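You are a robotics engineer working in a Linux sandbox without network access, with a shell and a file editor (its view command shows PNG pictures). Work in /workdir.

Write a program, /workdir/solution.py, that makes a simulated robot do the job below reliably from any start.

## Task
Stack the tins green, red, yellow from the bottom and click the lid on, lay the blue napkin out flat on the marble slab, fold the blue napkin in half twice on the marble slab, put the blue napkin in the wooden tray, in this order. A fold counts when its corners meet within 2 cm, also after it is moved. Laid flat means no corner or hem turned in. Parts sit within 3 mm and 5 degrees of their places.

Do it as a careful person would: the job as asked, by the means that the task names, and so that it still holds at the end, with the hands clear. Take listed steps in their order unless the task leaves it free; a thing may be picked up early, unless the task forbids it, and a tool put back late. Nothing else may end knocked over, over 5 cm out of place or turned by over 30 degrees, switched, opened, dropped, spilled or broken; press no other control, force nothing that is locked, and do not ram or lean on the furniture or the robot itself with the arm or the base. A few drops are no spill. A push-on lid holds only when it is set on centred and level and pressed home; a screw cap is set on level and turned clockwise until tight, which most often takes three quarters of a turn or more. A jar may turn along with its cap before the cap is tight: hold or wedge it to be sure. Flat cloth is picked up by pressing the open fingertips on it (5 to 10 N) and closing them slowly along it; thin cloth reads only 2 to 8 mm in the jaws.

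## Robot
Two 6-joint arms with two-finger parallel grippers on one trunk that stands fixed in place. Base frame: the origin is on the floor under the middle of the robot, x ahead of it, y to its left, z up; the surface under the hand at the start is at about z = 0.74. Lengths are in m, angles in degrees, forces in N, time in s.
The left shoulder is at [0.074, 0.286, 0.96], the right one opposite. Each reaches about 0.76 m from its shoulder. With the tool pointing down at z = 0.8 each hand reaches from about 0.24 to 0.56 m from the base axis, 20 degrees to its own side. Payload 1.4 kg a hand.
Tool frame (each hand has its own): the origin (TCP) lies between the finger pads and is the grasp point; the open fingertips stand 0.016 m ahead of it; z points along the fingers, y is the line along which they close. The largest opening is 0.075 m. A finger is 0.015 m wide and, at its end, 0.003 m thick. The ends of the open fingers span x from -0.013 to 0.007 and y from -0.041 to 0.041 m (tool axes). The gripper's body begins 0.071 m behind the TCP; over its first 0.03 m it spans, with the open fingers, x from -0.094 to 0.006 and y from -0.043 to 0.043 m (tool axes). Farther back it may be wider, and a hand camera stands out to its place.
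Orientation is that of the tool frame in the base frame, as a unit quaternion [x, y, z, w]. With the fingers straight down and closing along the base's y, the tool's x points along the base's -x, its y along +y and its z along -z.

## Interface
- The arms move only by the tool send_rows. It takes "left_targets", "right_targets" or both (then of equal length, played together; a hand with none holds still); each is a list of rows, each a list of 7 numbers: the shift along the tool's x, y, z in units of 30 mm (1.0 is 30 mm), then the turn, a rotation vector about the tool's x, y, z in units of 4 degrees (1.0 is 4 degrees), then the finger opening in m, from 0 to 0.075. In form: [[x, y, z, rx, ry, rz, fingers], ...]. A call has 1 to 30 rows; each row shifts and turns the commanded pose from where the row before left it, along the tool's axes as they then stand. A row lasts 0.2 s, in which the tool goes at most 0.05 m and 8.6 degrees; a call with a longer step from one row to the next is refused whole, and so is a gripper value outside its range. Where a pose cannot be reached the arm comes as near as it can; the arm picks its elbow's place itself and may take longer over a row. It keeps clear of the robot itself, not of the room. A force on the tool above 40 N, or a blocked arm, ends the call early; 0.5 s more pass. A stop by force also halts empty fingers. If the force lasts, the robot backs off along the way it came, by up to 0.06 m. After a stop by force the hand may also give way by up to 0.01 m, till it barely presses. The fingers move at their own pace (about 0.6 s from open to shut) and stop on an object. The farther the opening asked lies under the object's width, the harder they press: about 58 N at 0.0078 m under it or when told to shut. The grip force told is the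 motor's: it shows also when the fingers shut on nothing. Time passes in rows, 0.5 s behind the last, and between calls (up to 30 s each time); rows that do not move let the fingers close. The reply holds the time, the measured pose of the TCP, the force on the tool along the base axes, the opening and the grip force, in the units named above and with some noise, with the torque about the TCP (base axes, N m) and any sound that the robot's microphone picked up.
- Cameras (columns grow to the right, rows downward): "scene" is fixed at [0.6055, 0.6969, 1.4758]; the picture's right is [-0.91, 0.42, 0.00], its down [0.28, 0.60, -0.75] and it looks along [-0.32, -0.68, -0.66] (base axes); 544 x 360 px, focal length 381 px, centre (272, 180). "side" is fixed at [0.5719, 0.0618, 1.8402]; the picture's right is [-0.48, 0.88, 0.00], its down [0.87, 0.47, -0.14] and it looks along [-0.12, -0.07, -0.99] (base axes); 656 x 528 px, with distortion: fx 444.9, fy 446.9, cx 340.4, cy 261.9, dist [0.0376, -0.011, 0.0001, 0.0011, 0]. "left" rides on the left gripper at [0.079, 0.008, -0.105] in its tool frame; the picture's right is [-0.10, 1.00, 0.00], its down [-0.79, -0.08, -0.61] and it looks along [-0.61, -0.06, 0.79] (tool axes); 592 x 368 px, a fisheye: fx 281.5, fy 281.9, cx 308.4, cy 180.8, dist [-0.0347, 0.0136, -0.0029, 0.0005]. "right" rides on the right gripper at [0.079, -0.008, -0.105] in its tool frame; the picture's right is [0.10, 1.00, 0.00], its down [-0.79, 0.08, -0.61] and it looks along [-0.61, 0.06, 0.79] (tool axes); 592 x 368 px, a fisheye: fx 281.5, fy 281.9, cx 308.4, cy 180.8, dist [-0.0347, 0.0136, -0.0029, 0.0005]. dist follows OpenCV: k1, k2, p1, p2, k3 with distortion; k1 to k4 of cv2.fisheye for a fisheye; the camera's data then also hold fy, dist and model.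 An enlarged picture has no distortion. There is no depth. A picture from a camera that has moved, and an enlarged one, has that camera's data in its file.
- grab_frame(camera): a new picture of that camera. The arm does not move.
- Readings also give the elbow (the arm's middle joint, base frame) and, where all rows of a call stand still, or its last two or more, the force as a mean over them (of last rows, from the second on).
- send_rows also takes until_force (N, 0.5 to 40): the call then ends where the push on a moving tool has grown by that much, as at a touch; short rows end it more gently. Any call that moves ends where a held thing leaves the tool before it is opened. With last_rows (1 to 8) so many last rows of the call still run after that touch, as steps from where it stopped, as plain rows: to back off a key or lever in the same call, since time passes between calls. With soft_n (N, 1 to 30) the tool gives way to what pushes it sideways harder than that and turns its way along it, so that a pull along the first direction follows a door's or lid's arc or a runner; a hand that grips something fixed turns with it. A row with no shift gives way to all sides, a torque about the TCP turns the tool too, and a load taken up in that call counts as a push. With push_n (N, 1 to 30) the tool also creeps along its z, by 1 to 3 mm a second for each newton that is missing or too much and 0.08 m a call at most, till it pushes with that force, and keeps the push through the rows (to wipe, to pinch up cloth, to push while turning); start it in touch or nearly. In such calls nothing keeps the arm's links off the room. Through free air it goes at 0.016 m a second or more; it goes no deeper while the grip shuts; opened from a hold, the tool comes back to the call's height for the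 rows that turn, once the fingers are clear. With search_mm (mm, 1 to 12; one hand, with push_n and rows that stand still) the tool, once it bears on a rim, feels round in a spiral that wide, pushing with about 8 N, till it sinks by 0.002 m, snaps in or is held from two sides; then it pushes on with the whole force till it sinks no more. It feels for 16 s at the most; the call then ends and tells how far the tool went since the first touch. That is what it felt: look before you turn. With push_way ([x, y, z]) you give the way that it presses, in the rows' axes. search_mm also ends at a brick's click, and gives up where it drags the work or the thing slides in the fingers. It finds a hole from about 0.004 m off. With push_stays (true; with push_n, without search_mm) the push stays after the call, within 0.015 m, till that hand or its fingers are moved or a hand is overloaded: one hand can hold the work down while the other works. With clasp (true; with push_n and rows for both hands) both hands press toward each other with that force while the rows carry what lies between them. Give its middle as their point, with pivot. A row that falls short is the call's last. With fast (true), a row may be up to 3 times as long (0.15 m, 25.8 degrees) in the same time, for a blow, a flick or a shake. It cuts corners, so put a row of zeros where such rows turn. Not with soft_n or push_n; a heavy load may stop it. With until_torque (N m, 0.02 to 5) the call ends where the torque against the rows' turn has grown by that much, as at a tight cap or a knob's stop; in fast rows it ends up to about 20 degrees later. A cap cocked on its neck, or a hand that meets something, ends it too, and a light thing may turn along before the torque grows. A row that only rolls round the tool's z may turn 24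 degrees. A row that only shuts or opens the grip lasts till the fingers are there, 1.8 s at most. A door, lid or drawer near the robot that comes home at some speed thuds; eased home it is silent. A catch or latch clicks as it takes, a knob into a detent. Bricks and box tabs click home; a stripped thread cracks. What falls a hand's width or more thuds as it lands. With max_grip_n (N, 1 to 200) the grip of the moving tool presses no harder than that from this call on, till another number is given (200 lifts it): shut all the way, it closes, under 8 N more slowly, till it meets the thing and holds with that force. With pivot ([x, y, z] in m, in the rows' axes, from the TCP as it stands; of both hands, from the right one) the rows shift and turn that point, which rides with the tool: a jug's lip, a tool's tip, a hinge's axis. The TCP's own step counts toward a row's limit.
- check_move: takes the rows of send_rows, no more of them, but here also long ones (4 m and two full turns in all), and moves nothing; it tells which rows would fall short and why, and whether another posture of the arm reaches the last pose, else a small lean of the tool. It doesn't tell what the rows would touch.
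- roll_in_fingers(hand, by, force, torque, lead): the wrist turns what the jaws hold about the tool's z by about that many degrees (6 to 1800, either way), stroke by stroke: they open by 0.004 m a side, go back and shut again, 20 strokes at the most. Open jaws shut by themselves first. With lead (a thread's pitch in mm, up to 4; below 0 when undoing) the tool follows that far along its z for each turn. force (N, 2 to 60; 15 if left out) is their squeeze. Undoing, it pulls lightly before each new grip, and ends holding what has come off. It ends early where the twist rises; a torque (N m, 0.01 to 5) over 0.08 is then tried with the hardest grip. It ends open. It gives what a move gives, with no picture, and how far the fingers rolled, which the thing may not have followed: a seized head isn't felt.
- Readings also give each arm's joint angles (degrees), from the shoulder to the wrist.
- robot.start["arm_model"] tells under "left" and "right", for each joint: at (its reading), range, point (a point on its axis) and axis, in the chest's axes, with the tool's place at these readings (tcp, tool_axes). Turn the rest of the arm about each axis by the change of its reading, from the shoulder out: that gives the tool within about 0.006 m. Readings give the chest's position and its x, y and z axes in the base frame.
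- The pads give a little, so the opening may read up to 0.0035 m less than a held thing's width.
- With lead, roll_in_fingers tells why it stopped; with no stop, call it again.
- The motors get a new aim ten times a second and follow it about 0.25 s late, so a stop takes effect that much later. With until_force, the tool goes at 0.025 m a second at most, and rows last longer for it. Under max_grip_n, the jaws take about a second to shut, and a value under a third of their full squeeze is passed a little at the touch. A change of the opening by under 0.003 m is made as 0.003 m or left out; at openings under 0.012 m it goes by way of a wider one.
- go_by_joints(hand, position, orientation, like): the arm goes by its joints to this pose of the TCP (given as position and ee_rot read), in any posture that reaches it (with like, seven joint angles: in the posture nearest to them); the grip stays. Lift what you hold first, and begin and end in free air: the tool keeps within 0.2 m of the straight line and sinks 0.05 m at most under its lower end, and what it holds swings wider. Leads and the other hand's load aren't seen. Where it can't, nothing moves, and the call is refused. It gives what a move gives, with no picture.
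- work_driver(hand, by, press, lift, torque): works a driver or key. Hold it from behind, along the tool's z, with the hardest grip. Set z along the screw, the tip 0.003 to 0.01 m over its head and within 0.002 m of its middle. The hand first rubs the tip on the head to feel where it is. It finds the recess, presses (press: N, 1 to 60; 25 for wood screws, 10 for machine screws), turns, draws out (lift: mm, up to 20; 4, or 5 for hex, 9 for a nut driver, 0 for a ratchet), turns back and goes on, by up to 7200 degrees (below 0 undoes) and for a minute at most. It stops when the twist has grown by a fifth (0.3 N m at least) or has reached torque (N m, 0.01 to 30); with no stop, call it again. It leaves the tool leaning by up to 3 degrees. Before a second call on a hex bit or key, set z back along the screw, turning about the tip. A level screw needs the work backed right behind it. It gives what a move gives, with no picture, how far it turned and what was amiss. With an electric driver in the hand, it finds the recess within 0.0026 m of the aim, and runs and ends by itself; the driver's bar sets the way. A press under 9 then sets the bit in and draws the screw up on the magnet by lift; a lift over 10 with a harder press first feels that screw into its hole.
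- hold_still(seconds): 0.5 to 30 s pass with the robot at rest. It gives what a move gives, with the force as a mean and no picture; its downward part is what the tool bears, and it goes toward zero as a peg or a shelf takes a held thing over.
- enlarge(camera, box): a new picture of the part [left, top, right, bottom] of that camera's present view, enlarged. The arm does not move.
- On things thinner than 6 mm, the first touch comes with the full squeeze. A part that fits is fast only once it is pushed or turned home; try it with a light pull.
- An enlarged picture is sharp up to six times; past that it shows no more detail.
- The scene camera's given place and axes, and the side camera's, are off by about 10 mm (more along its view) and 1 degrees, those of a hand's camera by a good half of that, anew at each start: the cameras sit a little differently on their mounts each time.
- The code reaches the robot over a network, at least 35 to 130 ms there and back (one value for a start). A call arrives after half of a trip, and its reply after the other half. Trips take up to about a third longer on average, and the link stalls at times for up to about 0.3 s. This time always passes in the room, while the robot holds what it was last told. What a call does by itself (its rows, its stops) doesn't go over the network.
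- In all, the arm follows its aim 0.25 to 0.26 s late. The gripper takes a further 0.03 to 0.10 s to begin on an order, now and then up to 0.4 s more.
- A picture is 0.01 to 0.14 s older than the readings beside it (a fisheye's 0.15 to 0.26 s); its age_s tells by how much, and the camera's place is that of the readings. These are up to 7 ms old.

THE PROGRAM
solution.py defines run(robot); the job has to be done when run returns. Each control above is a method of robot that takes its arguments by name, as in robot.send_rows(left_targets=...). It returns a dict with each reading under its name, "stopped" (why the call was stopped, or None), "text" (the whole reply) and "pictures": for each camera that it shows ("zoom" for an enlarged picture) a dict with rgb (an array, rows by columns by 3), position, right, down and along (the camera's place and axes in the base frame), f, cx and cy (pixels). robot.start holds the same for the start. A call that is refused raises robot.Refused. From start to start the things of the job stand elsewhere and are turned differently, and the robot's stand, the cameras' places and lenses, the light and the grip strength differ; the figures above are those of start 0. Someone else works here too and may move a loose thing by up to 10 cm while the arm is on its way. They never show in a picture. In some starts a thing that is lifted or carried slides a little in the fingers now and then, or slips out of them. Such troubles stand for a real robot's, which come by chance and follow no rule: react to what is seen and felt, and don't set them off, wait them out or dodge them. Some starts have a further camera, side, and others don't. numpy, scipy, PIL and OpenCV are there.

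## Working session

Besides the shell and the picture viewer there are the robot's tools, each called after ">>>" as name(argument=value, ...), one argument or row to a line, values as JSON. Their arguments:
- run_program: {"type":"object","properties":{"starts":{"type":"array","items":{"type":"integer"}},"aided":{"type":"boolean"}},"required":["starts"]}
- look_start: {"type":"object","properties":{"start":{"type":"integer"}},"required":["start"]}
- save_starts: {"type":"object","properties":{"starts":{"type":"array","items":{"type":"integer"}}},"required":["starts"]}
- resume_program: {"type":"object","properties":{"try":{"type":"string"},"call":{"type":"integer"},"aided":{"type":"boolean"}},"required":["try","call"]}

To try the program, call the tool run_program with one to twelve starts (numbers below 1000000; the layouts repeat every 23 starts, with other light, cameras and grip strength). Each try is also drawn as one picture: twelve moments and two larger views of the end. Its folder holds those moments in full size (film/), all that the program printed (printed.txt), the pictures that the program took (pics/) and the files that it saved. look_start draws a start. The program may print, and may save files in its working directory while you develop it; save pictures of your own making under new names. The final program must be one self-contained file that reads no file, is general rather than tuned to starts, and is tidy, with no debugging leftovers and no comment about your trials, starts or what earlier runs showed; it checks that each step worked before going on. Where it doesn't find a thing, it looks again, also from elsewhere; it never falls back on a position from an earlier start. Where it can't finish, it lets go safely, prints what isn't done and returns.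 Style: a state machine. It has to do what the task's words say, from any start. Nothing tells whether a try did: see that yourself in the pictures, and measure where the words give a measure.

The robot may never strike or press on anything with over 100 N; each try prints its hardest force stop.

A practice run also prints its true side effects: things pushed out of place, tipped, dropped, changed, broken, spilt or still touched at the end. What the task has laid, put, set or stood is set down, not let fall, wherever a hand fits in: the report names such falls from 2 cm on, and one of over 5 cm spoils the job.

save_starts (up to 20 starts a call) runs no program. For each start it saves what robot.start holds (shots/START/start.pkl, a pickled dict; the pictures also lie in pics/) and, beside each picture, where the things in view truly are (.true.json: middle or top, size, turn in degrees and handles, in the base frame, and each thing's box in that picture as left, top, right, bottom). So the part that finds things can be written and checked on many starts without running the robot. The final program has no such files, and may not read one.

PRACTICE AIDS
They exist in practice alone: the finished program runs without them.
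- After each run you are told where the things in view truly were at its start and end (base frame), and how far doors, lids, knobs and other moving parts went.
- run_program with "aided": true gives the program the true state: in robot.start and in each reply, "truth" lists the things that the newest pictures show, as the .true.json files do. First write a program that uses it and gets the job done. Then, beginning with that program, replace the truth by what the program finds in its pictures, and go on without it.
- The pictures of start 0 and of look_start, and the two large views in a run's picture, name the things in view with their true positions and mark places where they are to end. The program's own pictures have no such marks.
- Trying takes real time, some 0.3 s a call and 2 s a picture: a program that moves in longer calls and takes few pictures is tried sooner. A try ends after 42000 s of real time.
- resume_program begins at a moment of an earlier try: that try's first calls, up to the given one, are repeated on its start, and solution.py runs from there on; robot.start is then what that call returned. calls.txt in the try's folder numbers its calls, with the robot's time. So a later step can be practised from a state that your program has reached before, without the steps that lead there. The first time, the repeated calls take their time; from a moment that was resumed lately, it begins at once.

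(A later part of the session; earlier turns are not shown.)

```bash
cd /workdir && wc -l src/*.py && cat src/a_geometry.py src/e_cloth.py
```

```text
   243 src/a_geometry.py
   180 src/b1_view.py
   117 src/b2_tiffin.py
   141 src/b3_napkin.py
   455 src/c_rig.py
   269 src/d_tiffin.py
   242 src/e_cloth.py
   316 src/e_napkin.py
   113 src/f_job.py
  2076 total
"""Stacks and closes a tiffin, then spreads a napkin, folds it twice and puts it in the tray.

Everything is measured with the hand cameras. The marble slab serves as the target against
which the arms are calibrated, and as the reference in every later picture.
"""
import collections
import contextlib
import functools
import itertools
from dataclasses import dataclass

import cv2
import numpy as np
from scipy import ndimage
from scipy.optimize import least_squares
from scipy.spatial.distance import cdist
from scipy.spatial.transform import Rotation

HANDS = ("left", "right")
AHEAD, LEFT, UP = np.eye(3)
FINGERS_DOWN = np.diag([-1.0, 1.0, -1.0])

TABLE_HEIGHT = 0.74
SLAB_SIDE, SLAB_THICKNESS = 0.37, 0.01
MARBLE_TINT = np.array([1.06, 1.0, 0.87])

# A tin is placed by the middle line of its bead, the lid by its outer edge.
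RIM_RADIUS, RIM_HEIGHT, BEAD_RADIUS = 0.0428, 0.0445, 0.00175
LID_RADIUS, LID_HEIGHT, KNOB_HEIGHT = 0.045, 0.0065, 0.0215
TIN_PITCH, LID_PITCH = 0.04, 0.002
SCAN_STEP = 0.00025

NAPKIN_SIDE, FOLD_TOLERANCE = 0.31, 0.013
TRAY_SIDE, TRAY_WALL, TRAY_FLOOR, TRAY_HEIGHT = 0.215, 0.005, 0.005, 0.022

JAW_OPEN = 0.075
TIP_AHEAD = 0.016
JOINT_STIFFNESS = np.array([75.0, 75.0, 75.0, 10.0, 10.0, 10.0])


class Setback(Exception):
    """A step did not work out; the job may look again and retry."""


# ---------------------------------------------------------------- geometry

def norm(v):
    return np.linalg.norm(v, axis=-1)


def unit(v):
    v = np.asarray(v, float)
    return v / np.maximum(norm(v), 1e-12)[..., None]


def turn(rotvec):
    rotvec = np.array(rotvec, float)
    return Rotation.from_rotvec(rotvec.reshape(-1, 3)).as_matrix().reshape(rotvec.shape + (3,))


def rotvec_of(matrix):
    return Rotation.from_matrix(matrix).as_rotvec()


def turn_onto(a, b):
    """The smallest rotation that takes direction a to direction b."""
    a, b = unit(a), unit(b)
    axis = np.cross(a, b)
    return turn(unit(axis) * np.arctan2(norm(axis), a @ b))


def pose(axes, origin):
    origin = np.asarray(origin, float)
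    result = np.zeros(np.broadcast_shapes(np.shape(axes)[:-2], origin.shape[:-1]) + (4, 4))
    result[..., :3, :3], result[..., :3, 3], result[..., 3, 3] = axes, origin, 1
    return result


def small_pose(six):
    return pose(turn(six[3:6]), six[:3])


def inverse(frame):
    back = np.swapaxes(frame[..., :3, :3], -1, -2)
    return pose(back, -(back @ frame[..., :3, 3:])[..., 0])


def apply(frame, points):
    """Points given in a frame, in its parent's axes; a stack of frames gives a stack of point lists."""
    origin = frame[:3, 3] if frame.ndim == 2 else frame[..., None, :3, 3]
    return np.asarray(points, float) @ np.swapaxes(frame[..., :3, :3], -1, -2) + origin


def shifted(frame, shift):
    return pose(frame[..., :3, :3], frame[..., :3, 3] + shift)


def blend(a, b, shares):
    shares = np.asarray(shares)[..., None]
    axes = a[:3, :3] @ turn(shares * rotvec_of(a[:3, :3].T @ b[:3, :3]))
    return pose(axes, a[:3, 3] + shares * (b[:3, 3] - a[:3, 3]))


def gap(a, b):
    """Distance (m) and angle (degrees) between two poses."""
    step = inverse(a) @ b
    return norm(step[..., :3, 3]), np.degrees(norm(rotvec_of(step[..., :3, :3])))


def at_height(xy, z):
    xy = np.asarray(xy, float)[..., :2]
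    return np.concatenate([xy, np.broadcast_to(z, xy.shape[:-1])[..., None]], axis=-1)


def level(v):
    return at_height(v, 0.0)


def heading(angle):
    return np.stack([np.cos(angle), np.sin(angle), np.zeros_like(angle, float)], axis=-1)


def bearing(v):
    return np.arctan2(v[..., 1], v[..., 0])


def wrap(angle, period=2 * np.pi):
    return (angle + period / 2) % period - period / 2


def yawed(angle):
    return turn(np.asarray(angle)[..., None] * UP)


def ring(centre, radius, count=12):
    return centre + radius * heading(np.arange(count) * 2 * np.pi / count)


def disc(centre, radius):
    return np.concatenate([ring(centre, radius), ring(centre, 0.6 * radius, 8), ring(centre, 0.25 * radius, 4)])


def combinations(*ranges):
    return [axis.ravel() for axis in np.meshgrid(*ranges, indexing="ij")]


def hand_pose(tip, yaw, tilt, towards=None):
    """Fingers down at tip, the camera facing yaw, then tilted to point towards a bearing (yaw if none)."""
    axis = np.cross(heading(yaw if towards is None else towards), UP)
    return pose(turn(axis * np.asarray(tilt)[..., None]) @ yawed(yaw) @ FINGERS_DOWN, tip)


@dataclass
class Square:
    """A level square, given by the middle of its top."""
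    centre: np.ndarray
    yaw: float
    side: float

    def outward(self, index):
        return heading(self.yaw + np.asarray(index) * np.pi / 2)

    def outline(self, per_side=1):
        sides, shares = combinations(np.arange(4), np.linspace(-1, 1, per_side, endpoint=False))
        return self.centre + self.side / 2 * (self.outward(sides) + shares[:, None] * self.outward(sides + 1))

    def beyond(self, points):
        """How far points lie outside of the square, seen from above."""
        return np.abs((points - self.centre) @ self.outward([0, 1]).T).max(-1) - self.side / 2


# ---------------------------------------------------------------- arm kinematics

class Chain:
    """One arm up to the point between its fingertips: a turret, three parallel hinges, a yaw and a roll."""

    def __init__(self, model, chest):
        used = [i for i, axis in enumerate(model["axis"]) if norm(axis) > 0.5]
        self.home = np.radians(model["at"])[used]
        self.limits = np.radians(model["range"])[used]
        self.points = apply(chest, model["point"])[used]
        self.axes = unit(np.array(model["axis"])[used] @ chest[:3, :3].T)
        tool_axes = turn(rotvec_of(np.array(model["tool_axes"]).T))
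        self.tool = chest @ pose(tool_axes, model["tcp"] + TIP_AHEAD * tool_axes[:, 2])
        self.foot = self.points[0]
        along = np.linalg.lstsq(np.c_[self.axes[4], -self.axes[5]], self.points[5] - self.points[4], rcond=None)[0]
        self.points[4] = self.points[5] = self.points[5] + along[1] * self.axes[5]
        self.wrist_in_tool = apply(inverse(self.tool), self.points[5])
        outward = unit(np.cross(self.axes[1], UP))
        outward *= np.sign(outward @ (self.points[3] - self.foot))
        flat = np.c_[(self.points - self.foot) @ outward, self.points[:, 2]]
        self.shoulder = flat[1]
        self.lengths = norm(np.diff(flat[1:5], axis=0))
        hinge, last_link = np.cross(outward, UP), unit(self.points[4] - self.points[3])
        natural = [UP, hinge, hinge, hinge, np.cross(last_link, hinge), self.tool[:3, 2]]
        self.signs = np.sign(np.sum(self.axes * natural, axis=1))
        self.zero = self.home - self.signs * self._natural_angles(self.tool)[0]

    def links(self, angles):
        """The motion of each link from its home place."""
        turns = turn(self.axes * (angles - self.home)[..., None])
        steps = pose(turns, self.points - (turns @ self.points[..., None])[..., 0])
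        return np.stack(list(itertools.accumulate(np.moveaxis(steps, -3, 0), np.matmul)), axis=-3)

    def forward(self, angles):
        return self.links(angles)[..., 5, :, :] @ self.tool

    def joints(self, angles):
        """A point on each joint's axis, and the axes."""
        links = self.links(angles)
        turns = links[..., :3, :3]
        return (turns @ self.points[..., None])[..., 0] + links[..., :3, 3], (turns @ self.axes[..., None])[..., 0]

    def torques(self, angles, point, force):
        """The joint torques that exert a force at a point of the hand."""
        points, axes = self.joints(angles)
        return np.sum(np.cross(point[..., None, :] - points, force) * axes, -1)

    def _natural_angles(self, tool):
        x_axis, z_axis = tool[..., :3, 0], tool[..., :3, 2]
        wrist = tool[..., :3, :3] @ self.wrist_in_tool + tool[..., :3, 3]
        swing = bearing(wrist - self.foot)
        outward = heading(swing)
        hinge = np.cross(outward, UP)
        pitch = np.arctan2(z_axis[..., 2], np.sum(z_axis * outward, -1))
        yaw = np.arcsin(np.clip(np.sum(z_axis * hinge, -1), -1, 1))
        yaw_axis = unit(np.cross(z_axis, hinge))
        roll = np.arctan2(np.sum(np.cross(yaw_axis, x_axis) * z_axis, -1), np.sum(yaw_axis * x_axis, -1))
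        upper, fore, last = self.lengths
        reach = norm((wrist - self.foot)[..., :2]) - last * np.cos(pitch) - self.shoulder[0]
        rise = wrist[..., 2] - last * np.sin(pitch) - self.shoulder[1]
        cosine = (reach ** 2 + rise ** 2 - upper ** 2 - fore ** 2) / (2 * upper * fore)
        bend = -np.arccos(np.clip(cosine, -1, 1))
        lift = np.arctan2(rise, reach) - np.arctan2(fore * np.sin(bend), upper + fore * np.cos(bend))
        return np.stack([swing, lift, bend, wrap(pitch - lift - bend), yaw, roll], -1), cosine

    def solve(self, tool):
        """Joint angles for tool poses, and the degrees left to the nearest limit or to a straight elbow."""
        natural, cosine = self._natural_angles(tool)
        angles = self.zero + self.signs * natural
        room = np.minimum(angles - self.limits[:, 0], self.limits[:, 1] - angles).min(-1)
        elbow_room = -natural[..., 2] - np.radians(12) - 3 * np.maximum(cosine - 1, 0)
        return angles, np.degrees(np.minimum(room, elbow_room))


# ---------------------------------------------------------------- handling cloth

@dataclass
class Bite:
    """A pinch at the cloth's edge: the point on the edge, the direction into the cloth, and how much that direction matters."""
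    edge: np.ndarray
    inward: np.ndarray
    keenness: float = 3.0
    depth: float = 0.028
    dip: float = np.radians(2)
    later: callable = lambda poses, yaws: 0

    @classmethod
    def astride(cls, point, across, width, keenness=30.0):
        """A pinch with both fingertips on the cloth, which raises a ridge through a point."""
        return cls(point - (width / 2 - 0.01) * across, across, keenness, width - 0.01, 0.0)

    @property
    def width(self):
        return self.depth + 0.01

    @property
    def advance(self):
        """How the hand moves as it shuts, so that the cloth behind an edge stays where it is."""
        return (PP['adv'] * self.width if self.dip else 0) * self.inward

    @property
    def middle(self):
        return self.edge + (self.depth - self.width / 2) * self.inward


def drape(start, end, curve=1.25):
    """Points from a high start to a low end along which hanging cloth is laid out without slack."""
    heights = np.linspace(1, 0, 7)[:, None]
    return end + level(start - end) * heights ** curve + (start - end) * UP * heights


class ClothHands:
    """Pinching cloth up, carrying it and letting it go, with one hand or both."""

    def __init__(self, rig):
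        self.rig = rig
        self.holders, self.misses = [], 0

    # ------------------------------------------------------------ planning

    def pinch_options(self, arm, bite, other_balls):
        """The cheapest hand poses for a bite, the outer fingertip a little the lower, and their costs."""
        rolls, tilts = np.radians(combinations(np.arange(-112.5, 113, 7.5), np.arange(-42, 46, 6)))
        yaws = arm.outward(bite.middle) + rolls + wrap(bearing(bite.inward) - arm.outward(bite.middle), np.radians(7.5))
        fingertips = bite.middle + np.array([-1, 1])[:, None, None] * bite.width / 2 * heading(yaws + np.pi / 2)
        surfaces = self.rig.on_surface(np.concatenate([fingertips + offset for offset in ring(0, 0.012, 4)]))[..., 2]
        lowest_edge = np.clip(0.05 * tilts, -0.008, 0.006)[:, None] * AHEAD
        middles = at_height(fingertips.mean(0), surfaces.max(0) + bite.width / 2 * np.sin(bite.dip))
        poses = hand_pose(middles, yaws, tilts) @ pose(np.eye(3), -lowest_edge)
        poses[:, :3, :3] = turn(bite.dip * np.cross(bite.inward, UP)) @ poses[:, :3, :3]
        askew = wrap(yaws + np.pi / 2 - bearing(bite.inward), np.pi)
        costs = (sum(self.rig.strain(arm, shifted(poses, lift * UP), 0.04, other_balls=other_balls) for lift in (0, 0.035))
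                 + bite.keenness * askew ** 2 + bite.later(poses, yaws) + tilts ** 2 + 0.02 * rolls ** 2 + 200 * np.ptp(surfaces, axis=0))
        cheapest = np.argsort(costs)[:100]
        return poses[cheapest], costs[cheapest]

    def plan_pinches(self, bites):
        """A pose for each hand's bite, and their cost."""
        other_balls = NO_ARM if len(bites) == 2 else None
        poses, costs = zip(*(self.pinch_options(arm, bite, other_balls) for arm, bite in bites.items()))
        total = costs[0]
        if len(bites) == 2:
            first, second = (arm.balls(arm.solve(options)[0], 0.04) for arm, options in zip(bites, poses))
            apart = arms_apart(first[:, None], second)
            total = costs[0][:, None] + costs[1] + np.where(apart > 0.012, np.maximum(1 - apart / 0.04, 0), np.inf)
        picks = np.unravel_index(total.argmin(), total.shape)
        return {arm: options[pick] for arm, options, pick in zip(bites, poses, picks)}, total.min()

    @staticmethod
    def overturn(arm, goal, twist):
        """The cost of pinching so that the wrist is overturned once it has made a twist on its way to a goal."""
        return lambda poses, yaws: 3 * np.maximum(np.abs(yaws + twist - arm.outward(goal)) - 1.85, 0) ** 2

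    def stiff_carry(self, arm, way, turned):
        """The cost of pinching so that the hand, once turned, cannot keep its attitude along a way."""
        return lambda poses, yaws: 3 * np.minimum(self.rig.strain(arm, pose(turned @ poses[:, :3, :3], way[:, None]), 0.025, (), NO_ARM), 2).mean(0)

    def nearest_route(self, arm, start, wishes, other_balls):
        """Hand poses at the wished places; where reach and room demand it they lean about the held edge, or else wring it."""
        steps = np.array([-75, -58, -42, -28, -16, -7, 0, 7, 16, 28, 42, 58, 75])
        rolls, slants, leans = np.radians(combinations(steps[1:-1], steps, np.arange(-78, 79, 13)))
        closing = wishes[:, None, :3, 1]
        turns = yawed(rolls) @ turn(leans[:, None] * unit(np.cross(UP, closing))) @ turn(slants[:, None] * closing)
        options = pose(turns @ wishes[:, None, :3, :3], wishes[:, None, :3, 3])
        late = 8 * np.linspace(0, 1, len(wishes))[:, None] ** 8
        costs = (0.5 + late) * leans ** 2 + (5 + late) * (rolls ** 2 + slants ** 2) + 100 * (arm.chain.solve(options)[1] < 0)
        kept = np.arange(len(wishes))[:, None], np.argsort(costs)[:, :600]
        costs = costs[kept] + 3 * self.rig.strain(arm, options[kept], 0.025, other_balls=other_balls)
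        return self.rig.cheapest_route(arm, options[kept], costs, start)

    def plan_carry(self, starts, ways, twist=0.0, lean=0.0):
        """Routes through each hand's points, and their cost; the hands turn by twist and end leaning into the last leg."""
        ways = {arm: np.array([starts[arm][:3, 3], *way]) for arm, way in ways.items()}
        legs = np.diff(list(ways.values()), axis=1)
        counts = np.ceil(norm(legs).max(0) / 0.044).astype(int)
        shares = np.linspace(0, 1, counts.sum() + 1)[1:]
        lean_axis = np.cross(UP, unit(level(legs[:, -1].sum(0))))
        turns = turn(lean * shares[:, None] ** 2 * lean_axis) @ yawed(twist * np.minimum(2 * shares, 1))
        wishes = {arm: pose(turns @ starts[arm][:3, :3],
                            np.concatenate([np.linspace(a, b, n + 1)[1:] for a, b, n in zip(way, way[1:], counts)]))
                  for arm, way in ways.items()}
        plans = []
        for order in itertools.permutations(ways):
            routes, total, balls = {}, 0.0, None if len(ways) == 1 else NO_ARM
            for arm in order:
                routes[arm], cost = self.nearest_route(arm, starts[arm], wishes[arm], balls)
                total, balls = total + cost, arm.balls(arm.solve(routes[arm])[0], 0.025)[:, None]
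            plans.append((routes, total / len(shares)))
        return min(plans, key=lambda plan: plan[1])

    # ------------------------------------------------------------ doing

    @staticmethod
    def holds_cloth(arm, layers=1):
        return 0.0018 * layers - 0.001 < arm.opening < 0.02

    def check_hold(self, arms):
        if not all(map(self.holds_cloth, arms)):
            raise Setback("the napkin slipped from the fingers")

    def pinch(self, bites, layers=1):
        """Presses each hand's fingertips on the cloth and shuts them slowly; after a miss they press harder."""
        rig = self.rig
        if len(bites) == 2:
            for arm in bites:
                rig.rest(arm)
        poses, cost = self.plan_pinches(bites)
        if np.isinf(cost):
            raise Setback("the napkin cannot be pinched there")
        for arm, target in poses.items():
            rig.travel(arm, shifted(target, 0.035 * UP - 0.025 * target[:3, 2]), bites[arm].width)
        over = {arm: shifted(target, 0.007 * UP) for arm, target in poses.items()}
        rig.follow({arm: [shifted(target, 0.025 * UP), target] for arm, target in over.items()}, 0.015)
        rig.settle(over, 0.0012, 3)
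        self.holders += bites
        rig.press({arm: -(6 + 2 * (self.misses % 3)) * UP for arm in bites}, 2, 0.006)
        rig.press({arm: PP['pre'] * bite.inward for arm, bite in bites.items()}, 1)
        shut = np.r_[np.linspace(0, 0.65, 7)[1:], 1]
        try:
            rig.send({arm: arm.shifted_aims(shut[:, None] * bite.advance) for arm, bite in bites.items()},
                     {arm: (1 - shut) * bite.width for arm, bite in bites.items()})
        except Setback:
            rig.set_jaws(dict.fromkeys(bites, 0.0))
        self.misses = 0 if all(self.holds_cloth(arm, layers) for arm in bites) else self.misses + 1
        if self.misses:
            self.release(bites)
            raise Setback("the cloth did not come up between the fingers")

    def carry(self, ways, twist=0.0, lean=0.0, pace=0.03):
        """Takes the holding hands through their points, pausing at the top."""
        routes, cost = self.plan_carry({arm: arm.pose for arm in ways}, ways, twist, lean)
        if np.isinf(cost):
            raise Setback("no free way for the napkin")
        heights = np.mean(list(routes.values()), axis=0)[:, 2, 3]
        stops = sorted({0, 1 + heights.argmax(), len(heights)})
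        for first, last in zip(stops, stops[1:]):
            self.rig.follow({arm: route[first:last] for arm, route in routes.items()}, pace)
            self.check_hold(ways)

    def release(self, arms):
        """Opens the jaws and draws the fingers out backwards."""
        rig, arms = self.rig, list(arms)
        self.holders = [arm for arm in self.holders if arm not in arms]
        rig.set_jaws(dict.fromkeys(arms, 0.025))
        self.withdraw(arms)

    def withdraw(self, arms):
        steps = np.array([[0, 0.002], [0.012, 0.002], [0.024, 0.002], [0.035, 0.004], [0.04, 0.015], [0.04, 0.035]])
        self.rig.follow({arm: self.nearest_route(arm, arm.pose, shifted(arm.pose, steps @ [-arm.pose[:3, 2], UP]), None)[0]
                         for arm in arms}, 0.014)

    def lay_hem(self, landings, onward):
        """Opens the jaws with the rear fingers at these poses, so that a turned hem unrolls; they then stroke it out and press it."""
        rig, tracks = self.rig, {}
        openings = np.array([0, 0, 0.016, 0.032, 0.048, 0.042, 0.036, 0.03, 0.024])
        shifts = np.c_[openings / 2, np.maximum.accumulate(openings) - openings]
        self.holders = []
        for arm, landing in landings.items():
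            ahead = landing[:3, 1] * np.sign(landing[:3, 1] @ onward)
            tracks[arm] = arm.solve(shifted(landing, shifts @ [ahead, onward]))[0] + arm.aim - arm.angles
        rig.send(tracks, dict.fromkeys(landings, openings))
        rig.press(dict.fromkeys(landings, -5 * UP), 2, 0.008)
        self.withdraw(landings)

    def smooth(self, arm, spot, onward, height):
        """Strokes the shut fingertips at a height over a corner that curls up, and presses it down at a spot."""
        rig = self.rig
        poses, cost = self.plan_pinches({arm: Bite.astride(spot, onward, 0.0)})
        if np.isfinite(cost):
            end = shifted(poses[arm], height * UP)
            start = shifted(end, 0.001 * UP - 0.035 * onward)
            rig.travel(arm, shifted(start, 0.03 * UP), 0.0)
            for target, pace in ((start, 0.015), (end, 0.008)):
                rig.go(arm, target, pace)
                rig.settle({arm: target}, 0.0015, 2)
            rig.press({arm: -6 * UP}, 2, 0.004)
            rig.follow({arm: [shifted(arm.pose, 0.003 * UP), shifted(end, 0.03 * UP)]}, 0.015)

    def plan_slide(self, arm, start, goal, twist, facing, leads):
        """The cost of sliding cloth with an arm, that arm, and its hand's poses."""
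        rig, best_lead = self.rig, leads[0]
        yaws, tilts, leads = combinations(facing + np.radians(np.arange(0, 360, 15)), np.radians(np.arange(-40, 41, 10)), leads)
        shares = np.linspace(0, 1, int(max(norm(goal - start) / 0.014, abs(twist) / 0.08)) + 4)[:, None]
        chords = shares * np.sinc(shares * twist / 2 / np.pi) / np.sinc(twist / 2 / np.pi)
        middles = start + chords[..., None] * (yawed((shares - 1) * twist / 2) @ (goal - start))
        tips = middles + leads[:, None] * heading(facing + shares * twist)
        poses = hand_pose(at_height(tips, rig.slab.centre[2] + 0.006), yaws + shares * twist, tilts)
        stations = poses[np.linspace(0, len(poses) - 1, 5).astype(int)]
        costs = (sum(rig.strain(arm, shifted(stations, lift * UP), JAW_OPEN, (), NO_ARM).sum(0) for lift in (0, 0.035))
                 + 2 * wrap(yaws - facing, np.pi) ** 2 + tilts ** 2 + 30 * np.abs(leads - best_lead)
                 + 300 * np.maximum(rig.slab.beyond(tips).max(0) + 0.015, 0))
        return costs.min(), arm, poses[:, costs.argmin()]

    def slide(self, start, goal, twist, facing, leads):
        """Moves flat cloth like a sheet, its middle from start to goal, under open fingertips that face a bearing.

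        They press at one of the leads ahead of its middle, the first if they can.
        """
        rig = self.rig
        cost, arm, poses = min((self.plan_slide(arm, start, goal, twist, facing, leads) for arm in rig.arms), key=lambda plan: plan[0])
        if np.isinf(cost):
            raise Setback("the napkin cannot be slid there")
        rig.rest(rig.other(arm))
        rig.travel(arm, shifted(poses[0], 0.035 * UP))
        rig.go(arm, poses[0], 0.015)
        rig.settle({arm: poses[0]}, 0.0015, 2)
        rig.press({arm: -6 * UP}, 3)
        angles, touched = arm.solve(poses)[0], arm.tip
        track = angles + arm.chain.torques(angles, poses[:, :3, 3], -6 * UP) / JOINT_STIFFNESS
        rig.send({arm: track[1:] - track[0] + arm.aim})
        lag = level(poses[-1, :3, 3] - poses[0, :3, 3] + touched - arm.tip)
        rig.swing({arm: arm.aim + arm.solve(shifted(poses[-1], lag))[0] - angles[-1]}, 0.012)
        rig.swing({arm: arm.solve(shifted(arm.pose, 0.002 * UP))[0]}, 0.015)
        rig.go(arm, shifted(poses[-1], 0.035 * UP), 0.015)
```

```bash
cd /workdir && cat src/e_napkin.py
```

```text
# How far from a corner the hem is pinched for each fold, and its way onto the hem beneath: how far beyond that, and how high.
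FOLD_INSETS = {1: 0.025, 2: 0.07}
FOLD_ARCH = np.array([[-0.222, 0.075], [-0.152, 0.105], [-0.094, 0.075], [-0.046, 0.032], [-0.033, 0.013]])


def within_reach(middle, sides, reach):
    """Draws a point between the hands towards the robot till neither hand is farther than reach from its arm's foot."""
    limits = [arm.chain.foot[0] + np.sqrt(reach ** 2 - (middle + side - arm.chain.foot)[1] ** 2) for arm, side in sides.items()]
    return np.r_[min(middle[0], *limits), middle[1:]]


class Napkin:
    """The napkin: how it lies, and how it is spread, folded and put away."""

    def __init__(self, rig):
        self.rig, self.hands = rig, ClothHands(rig)
        self.cloth, self.swatches, self.offsets = None, [], None

    @property
    def bench(self):
        """The near middle of the place, in reach of both arms, where the napkin is spread."""
        x, y, z = self.rig.slab.centre
        return np.array([max(x - 0.13, 0.29), y - 0.12, z])

    @property
    def home(self):
        """Where the middle of the flat napkin belongs: on the slab, its near hem not too close to be pinched."""
        x, y, z = self.rig.slab.centre
        return np.array([max(x, min(x + 0.022, 0.39)), y, z])

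    def lane(self):
        """Where the middle of the doubled napkin belongs: near where it comes to lie, but easy to fold again."""
        strip = np.array([[-1, -2, 0], [1, -2, 0], [1, 2, 0], [-1, 2, 0]]) * NAPKIN_SIDE / 4
        return min((self.home + ahead * AHEAD for ahead in (0.07, 0.02, -0.03, -0.08)),
                   key=lambda middle: self.plan_second_fold(middle + strip)[0] - 15 * middle[0])

    # ------------------------------------------------------------ looking

    def ground(self, centre, reach):
        plan = Plan(centre, reach, 0.001)
        plan.points = self.rig.on_surface(plan.points)
        return plan

    def observe(self, centre, radius=0.21):
        """Looks with a free hand till all of the napkin has been seen, but for the end that the right hand may hold."""
        rig, holders, views = self.rig, self.hands.holders, []
        arm = rig.left if holders else rig.nearer(centre)
        if not holders:
            rig.rest(rig.other(arm))
        hidden = disc(centre, radius)
        while len(hidden) > 3 and len(views) < 4:
            views.append(rig.go_look(arm, rig.on_surface(np.r_[hidden, ring(centre, radius)])))
            for top, width in (post for name, post in rig.posts.items() if name == "lid"):
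                views[-1].cover(np.r_[ring(top, width + 0.004), ring(rig.on_surface(top), width + 0.004)])
            self.cloth = Cloth(self.ground(centre, 0.3), views)
            centre, hidden = self.cloth.centre, self.cloth.hidden
            if holders:
                hidden = hidden[hidden[:, 1] > self.cloth.outline[:, 1].max() - 0.15]

    def search(self):
        """Finds the napkin where it was last seen, or else round the slab."""
        slab = self.rig.slab.centre
        zones = [slab + [0.1, -0.32, 0], slab, self.bench + 0.2 * AHEAD, slab + [0.1, 0.3, 0], slab + [0, -0.55, 0]]
        for zone in zones if self.cloth is None else [self.cloth.centre, *zones]:
            with contextlib.suppress(Setback):
                return self.observe(zone)
        raise Setback("the napkin is nowhere in sight")

    def locate_tray(self):
        """Finds the tray where it was last seen, or else round the slab."""
        rig = self.rig
        zones = [rig.slab.centre + [x, y, 0] for x, y in ((0.1, 0.32), (0.2, 0.3), (0, 0.36), (0.1, -0.32))]
        for zone in zones if rig.tray is None else [rig.tray.centre, *zones]:
            zone = at_height(zone, rig.table + TRAY_HEIGHT)
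            for _ in range(2):
                view = rig.go_look(rig.nearer(zone), disc(zone, 0.19))
                score, tray = find_tray(view, zone)
                if score > 0.55 and view.shows(tray.outline(4)).mean() > 0.8:
                    rig.tray = tray
                    return
                zone = tray.centre if score > 0.3 else zone
        raise Setback("the wooden tray is not in sight")

    def shows_near_hem(self):
        right, left = self.cloth.near_hem()
        return 0.26 < norm(left - right) < 0.335 and self.cloth.share > 0.45

    def has_shape(self, depth, width, slack):
        """Whether the napkin is a rectangle of these measures, with all of its corners out."""
        corners = self.cloth.corners
        sides = np.roll(corners, -1, 0) - corners
        border = (corners + np.linspace(0, 1, 12)[:, None, None] * sides).reshape(-1, 3)
        return np.abs(norm(sides) - [depth, width] * 2).max() < slack and self.cloth.gaps(border).max() < slack

    def is_nearly_flat(self):
        return self.cloth.share > 0.85 and self.has_shape(NAPKIN_SIDE, NAPKIN_SIDE, 0.07)

    def is_flat(self):
        return self.has_shape(0.307, 0.307, 0.011) and self.cloth.share > 0.995

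    def is_on_slab(self):
        return self.rig.slab.beyond(self.cloth.outline).max() < 0.003

    def is_halved(self):
        return self.has_shape(0.154, 0.311, 0.025)

    def lies_ready(self, place):
        """Whether the napkin lies on the slab and near enough to a place to be folded."""
        ahead, aside, _ = self.cloth.corners.mean(0) - place
        return self.is_on_slab() and -0.012 < ahead < 0.025 and abs(aside) < 0.025 and abs(self.skew()) < 0.13

    def is_quartered(self):
        return self.has_shape(0.154, 0.154, 0.025)

    def is_in_tray(self):
        return self.rig.tray.beyond(self.cloth.outline).max() < 0

    # ------------------------------------------------------------ spreading

    def best_bite(self, arm, costs, keenness):
        """The bite at the point of the outline where these costs and those of the pinch are least."""
        cloth = self.cloth
        costs = costs + 30 * np.maximum(arm.distance(cloth.outline) - 0.6, 0)
        options = [(costs[i], Bite(cloth.outline[i], cloth.inward[i], keenness)) for i in np.argsort(costs)[:45:3]]
        return min(options, key=lambda option: option[0] + self.hands.plan_pinches({arm: option[1]})[1])[1]

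    def corner_bite(self, arm):
        """A bite on a hem beside what looks most like a free corner."""
        cloth = self.cloth
        merits = 3 * cloth.cornerness + 8 * norm(cloth.outline - cloth.centre)
        tips = merits == ndimage.maximum_filter1d(merits, 21, mode="wrap")
        costs = (50 * np.abs(cdist(cloth.outline, cloth.outline[tips]) - 0.03) - merits[tips]).min(1)
        return self.best_bite(arm, costs - cloth.hemness, 0.7)

    def fetch(self):
        """Brings the napkin into the right arm's reach."""
        arm = self.rig.left
        self.rig.rest(self.rig.right)
        self.hands.pinch({arm: self.corner_bite(arm)})
        self.hands.carry({arm: [arm.tip + 0.15 * UP, self.rig.slab.centre + 0.36 * UP, self.bench + [0.08, 0, 0.04]]})
        self.hands.release([arm])

    def draw_out(self):
        """Lets the napkin hang from the right hand and drags it out to the right, so that a corner trails."""
        rig, arm, slab = self.rig, self.rig.right, self.rig.slab.centre
        start = np.array([self.bench[0] + 0.08, slab[1] + (0.1 if slab[1] < 0.09 else -0.1), slab[2] + 0.42])
        end = rig.on_surface(start - 0.55 * LEFT) + 0.03 * UP
        rig.rest(rig.left)
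        self.hands.pinch({arm: self.corner_bite(arm)})
        self.hands.carry({arm: [arm.tip + 0.15 * UP, at_height((arm.tip + start) / 2, start[2] - 0.01), *drape(start, end)]})
        self.observe(end + 0.31 * LEFT, 0.15)

    def stretch(self):
        """Takes a hem well up from the trailing corner with the left hand and lays the napkin away, folded askew."""
        rig, cloth = self.rig, self.cloth
        spokes = norm(cloth.outline - cloth.outline[norm(cloth.outline - rig.right.tip).argmax()])
        self.hands.pinch({rig.left: self.best_bite(rig.left, 25 * np.abs(spokes - 0.13) - 1.5 * cloth.hemness, 1.0)})
        span = norm(rig.left.tip - rig.right.tip) + 0.02
        sides = {rig.left: span / 2 * LEFT, rig.right: -span / 2 * LEFT}
        end = within_reach(self.bench + 0.28 * AHEAD + 0.04 * UP, sides, 0.7)
        way = drape(self.bench + 0.27 * UP, end)
        self.hands.carry({arm: [arm.tip + 0.12 * UP, *way + side] for arm, side in sides.items()})
        self.hands.release(sides)
        self.observe(end + [-0.1, 0.04, 0], 0.23)

    def put_down(self):
        """Lowers whatever the hands still hold onto the bench and lets go."""
        hands = self.hands
        hands.holders = [arm for arm in hands.holders if hands.holds_cloth(arm)]
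        if hands.holders:
            try:
                middle = np.mean([arm.tip for arm in hands.holders], axis=0)
                if middle[2] > self.bench[2] + 0.07:
                    for arm in set(self.rig.arms) - set(hands.holders):
                        self.rig.rest(arm)
                    hands.carry({arm: [arm.tip - middle + self.bench + [0.12, 0, 0.04]] for arm in hands.holders})
            finally:
                hands.release(hands.holders)

    # ------------------------------------------------------------ laying flat and folding

    def take_near_hem(self, goal):
        """Pinches the near hem with both hands; returns their offsets from its middle once it runs across, and the twist to that."""
        rig = self.rig
        right, left = self.cloth.near_hem()
        along = unit(level(left - right))
        inward, twist = np.cross(along, UP), np.pi / 2 - bearing(along)
        plans = []
        for insets in itertools.product((0.038, 0.052, 0.066), repeat=2):
            bites = {rig.left: Bite(left - insets[0] * along, inward), rig.right: Bite(right + insets[1] * along, inward)}
            sides = {arm: (bite.edge - (left + right) / 2) @ along * LEFT for arm, bite in bites.items()}
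            for arm, side in sides.items():
                bites[arm].later = self.hands.overturn(arm, goal + side, twist)
            plans.append((self.hands.plan_pinches(bites)[1] + 20 * sum(insets), bites, sides))
        _, bites, sides = min(plans, key=lambda plan: plan[0])
        self.hands.pinch(bites)
        return sides, twist

    def lay_flat(self):
        """Lets the napkin hang by its near hem beyond the slab and draws it out towards the robot."""
        slab = self.rig.slab.centre
        end = self.home - (NAPKIN_SIDE / 2 - 0.03) * AHEAD + 0.028 * UP
        taut = (NAPKIN_SIDE + 0.015) / norm(np.subtract(*self.cloth.near_hem()))
        sides, twist = self.take_near_hem(end)
        top = within_reach(slab + 0.26 * AHEAD + 0.31 * UP, sides, 0.74)
        way = np.array([top, *drape(top - 0.05 * UP, end + 0.03 * AHEAD), end])
        self.hands.carry({arm: [arm.tip + 0.14 * UP, *way + taut * side] for arm, side in sides.items()}, twist, 0.9, 0.04)
        self.hands.release(sides)
        self.observe(slab, 0.23)

    def skew(self):
        """The turn that would set the flat napkin square to the slab."""
        near_right, far_right, far_left, near_left = self.cloth.corners
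        return wrap(self.rig.slab.yaw - bearing(far_right + far_left - near_right - near_left), np.pi / 2)

    def centre(self, place):
        """Slides the napkin to a place and squares it."""
        middle = self.cloth.corners.mean(0)
        self.hands.slide(middle, place, self.skew(), bearing(place - middle), [0.02, 0, 0.05, -0.05])
        self.observe(place, 0.23)

    def scrape(self):
        """Slides the side with the worst corner off the slab and back, so that the slab's edge turns out what is tucked under."""
        slab, corners = self.rig.slab.centre, self.cloth.corners
        gaps = self.cloth.gaps(corners)
        outward = np.sign((corners[gaps.argmax()] - slab)[0]) * AHEAD
        beyond = slab + min(0.065 + max(1.7 * gaps.max(), 0.04), 0.17) * outward
        self.hands.slide(corners.mean(0), beyond, self.skew(), bearing(outward), [0, 0.05, -0.05, 0.1, -0.1])
        self.hands.slide(beyond, self.home, 0.0, bearing(-outward), [0.1, 0.05, 0, -0.05, -0.1])
        self.observe(slab, 0.23)

    def plan_fold(self, moving, resting, holds, layers):
        """Cost, bites and routes to take the hem between two corners over to two others; each hand holds near one of them."""
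        hands, bites, ways = self.hands, {}, {}
        for arm, corner in holds.items():
            onward = unit(resting[corner] - moving[corner])
            inset = FOLD_INSETS[layers] * unit(moving[1 - corner] - moving[corner])
            start, end = moving[corner] + inset, resting[corner] + inset - 2 * (inset @ onward) * onward
            way = end + FOLD_ARCH @ [onward, UP]
            way[-2:, 2] += 0.006 * (layers - 1)
            bites[arm] = Bite(start, onward, 20.0, later=hands.stiff_carry(arm, way[[1, -1]], np.eye(3)))
            ways[arm] = [bites[arm].middle + 0.025 * onward + 0.035 * UP, *way, end + 0.018 * UP - 0.009 * onward]
        poses, cost = hands.plan_pinches(bites)
        routes, strain = hands.plan_carry(poses, ways)
        return cost + 5 * strain, bites, {arm: route[:-1] for arm, route in routes.items()}

    def plan_second_fold(self, corners):
        return min((self.plan_fold(corners[[2, 3]], corners[[1, 0]], {arm: 0}, 2) for arm in self.rig.arms), key=lambda plan: plan[0])

    def fold(self, bites, routes, layers):
        """Takes a hem of so many layers over and lays it down."""
        hands = self.hands
        hands.pinch(bites, layers)
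        self.rig.follow(routes, 0.04 / layers)
        hands.check_hold(routes)
        hands.lay_hem({arm: route[-1] for arm, route in routes.items()}, next(iter(bites.values())).inward)

    def find_corner(self, swatch, index):
        """Looks down on one of the outline's corners; returns where the top layer has the corner that a swatch shows."""
        rig, corners = self.rig, self.cloth.corners
        guess, legs = corners[index] + 0.006 * UP, legs_of(corners)[index]
        arm = rig.nearer(guess)
        rig.rest(rig.other(arm))
        view = rig.go_look(arm, disc(guess + 0.02 * legs.sum(0), 0.08))
        found, fit = swatch.find([view], guess + 0.005 * legs.sum(0), legs, 15, 0)
        return at_height(found if fit > 0.5 else guess, corners[index, 2])

    def top_corners(self):
        """The far right and far left corner of the doubled napkin's upper layer."""
        return np.array([self.find_corner(self.swatches[0], 1), self.find_corner(self.swatches[3], 2)])

    def fold_once(self):
        """Lays the near hem on the far one; returns by how much the corners miss each other."""
        rig, corners = self.rig, self.cloth.corners
        legs = legs_of(corners)
        self.swatches = [Swatch(self.cloth.views, *corner) for corner in zip(corners, legs)]
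        self.fold(*self.plan_fold(corners[[0, 3]], corners[1:3], {rig.left: 1, rig.right: 0}, 1)[1:], 1)
        self.observe(corners[1:3].mean(0) - 0.07 * AHEAD, 0.2)
        self.offsets = corners[1:3] + 0.006 * legs[1:3, 0] - self.top_corners()
        return norm(self.offsets).max()

    def fold_twice(self):
        """Lays the left end on the right one; returns by how much the top corner misses the others."""
        corners = self.cloth.corners.copy()
        corners[1:3] = self.top_corners() + self.offsets / 2
        beneath, (aside, back) = corners[1].copy(), legs_of(corners)[1]
        corners[1] -= 0.005 * aside + 0.007 * back
        for arm in self.rig.arms:
            self.rig.rest(arm)
        _, bites, routes = self.plan_second_fold(corners)
        self.fold(bites, routes, 2)
        self.hands.smooth(*bites, beneath + 0.005 * back + 0.016 * aside, -back, 0.012)
        self.observe(beneath + 0.07 * (aside + back), 0.13)
        return norm(self.find_corner(self.swatches[2], 1) - beneath)

    def put_away(self):
        """Pinches the packet across its last fold and draws it over the rim, that fold first."""
        rig, tray = self.rig, self.rig.tray
        arm, corners = rig.nearer(tray.centre), self.cloth.corners
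        onward = max(tray.outward(np.arange(4)), key=lambda out: out @ (tray.centre - rig.slab.centre))
        edge = max((corners + np.roll(corners, 1, 0)) / 2, key=lambda middle: middle @ onward)
        spoke = edge - corners.mean(0)
        twist = wrap(bearing(onward) - bearing(spoke))
        end = at_height(tray.centre + (norm(spoke) - 0.008) * onward, rig.table + TRAY_FLOOR + 0.01)
        way = end + np.array([[-0.26, 0.025], [-0.2, 0.045], [-0.14, 0.055], [-0.09, 0.05], [-0.045, 0.035], [0, 0]]) @ [onward, UP]
        way = way[(way - edge) @ onward >= min((end - edge) @ onward, 0)]
        bite = Bite(edge, -unit(spoke), 20.0, 0.022 + 0.003 * (self.hands.misses % 3), np.radians(8),
                    self.hands.stiff_carry(arm, way, yawed(twist)))
        rig.rest(rig.other(arm))
        self.hands.pinch({arm: bite})
        self.hands.carry({arm: [arm.tip + 0.02 * UP + 0.01 * onward, *way]}, twist, 0.0, 0.015)
        self.hands.release([arm])
        self.observe(tray.centre, 0.16)
```

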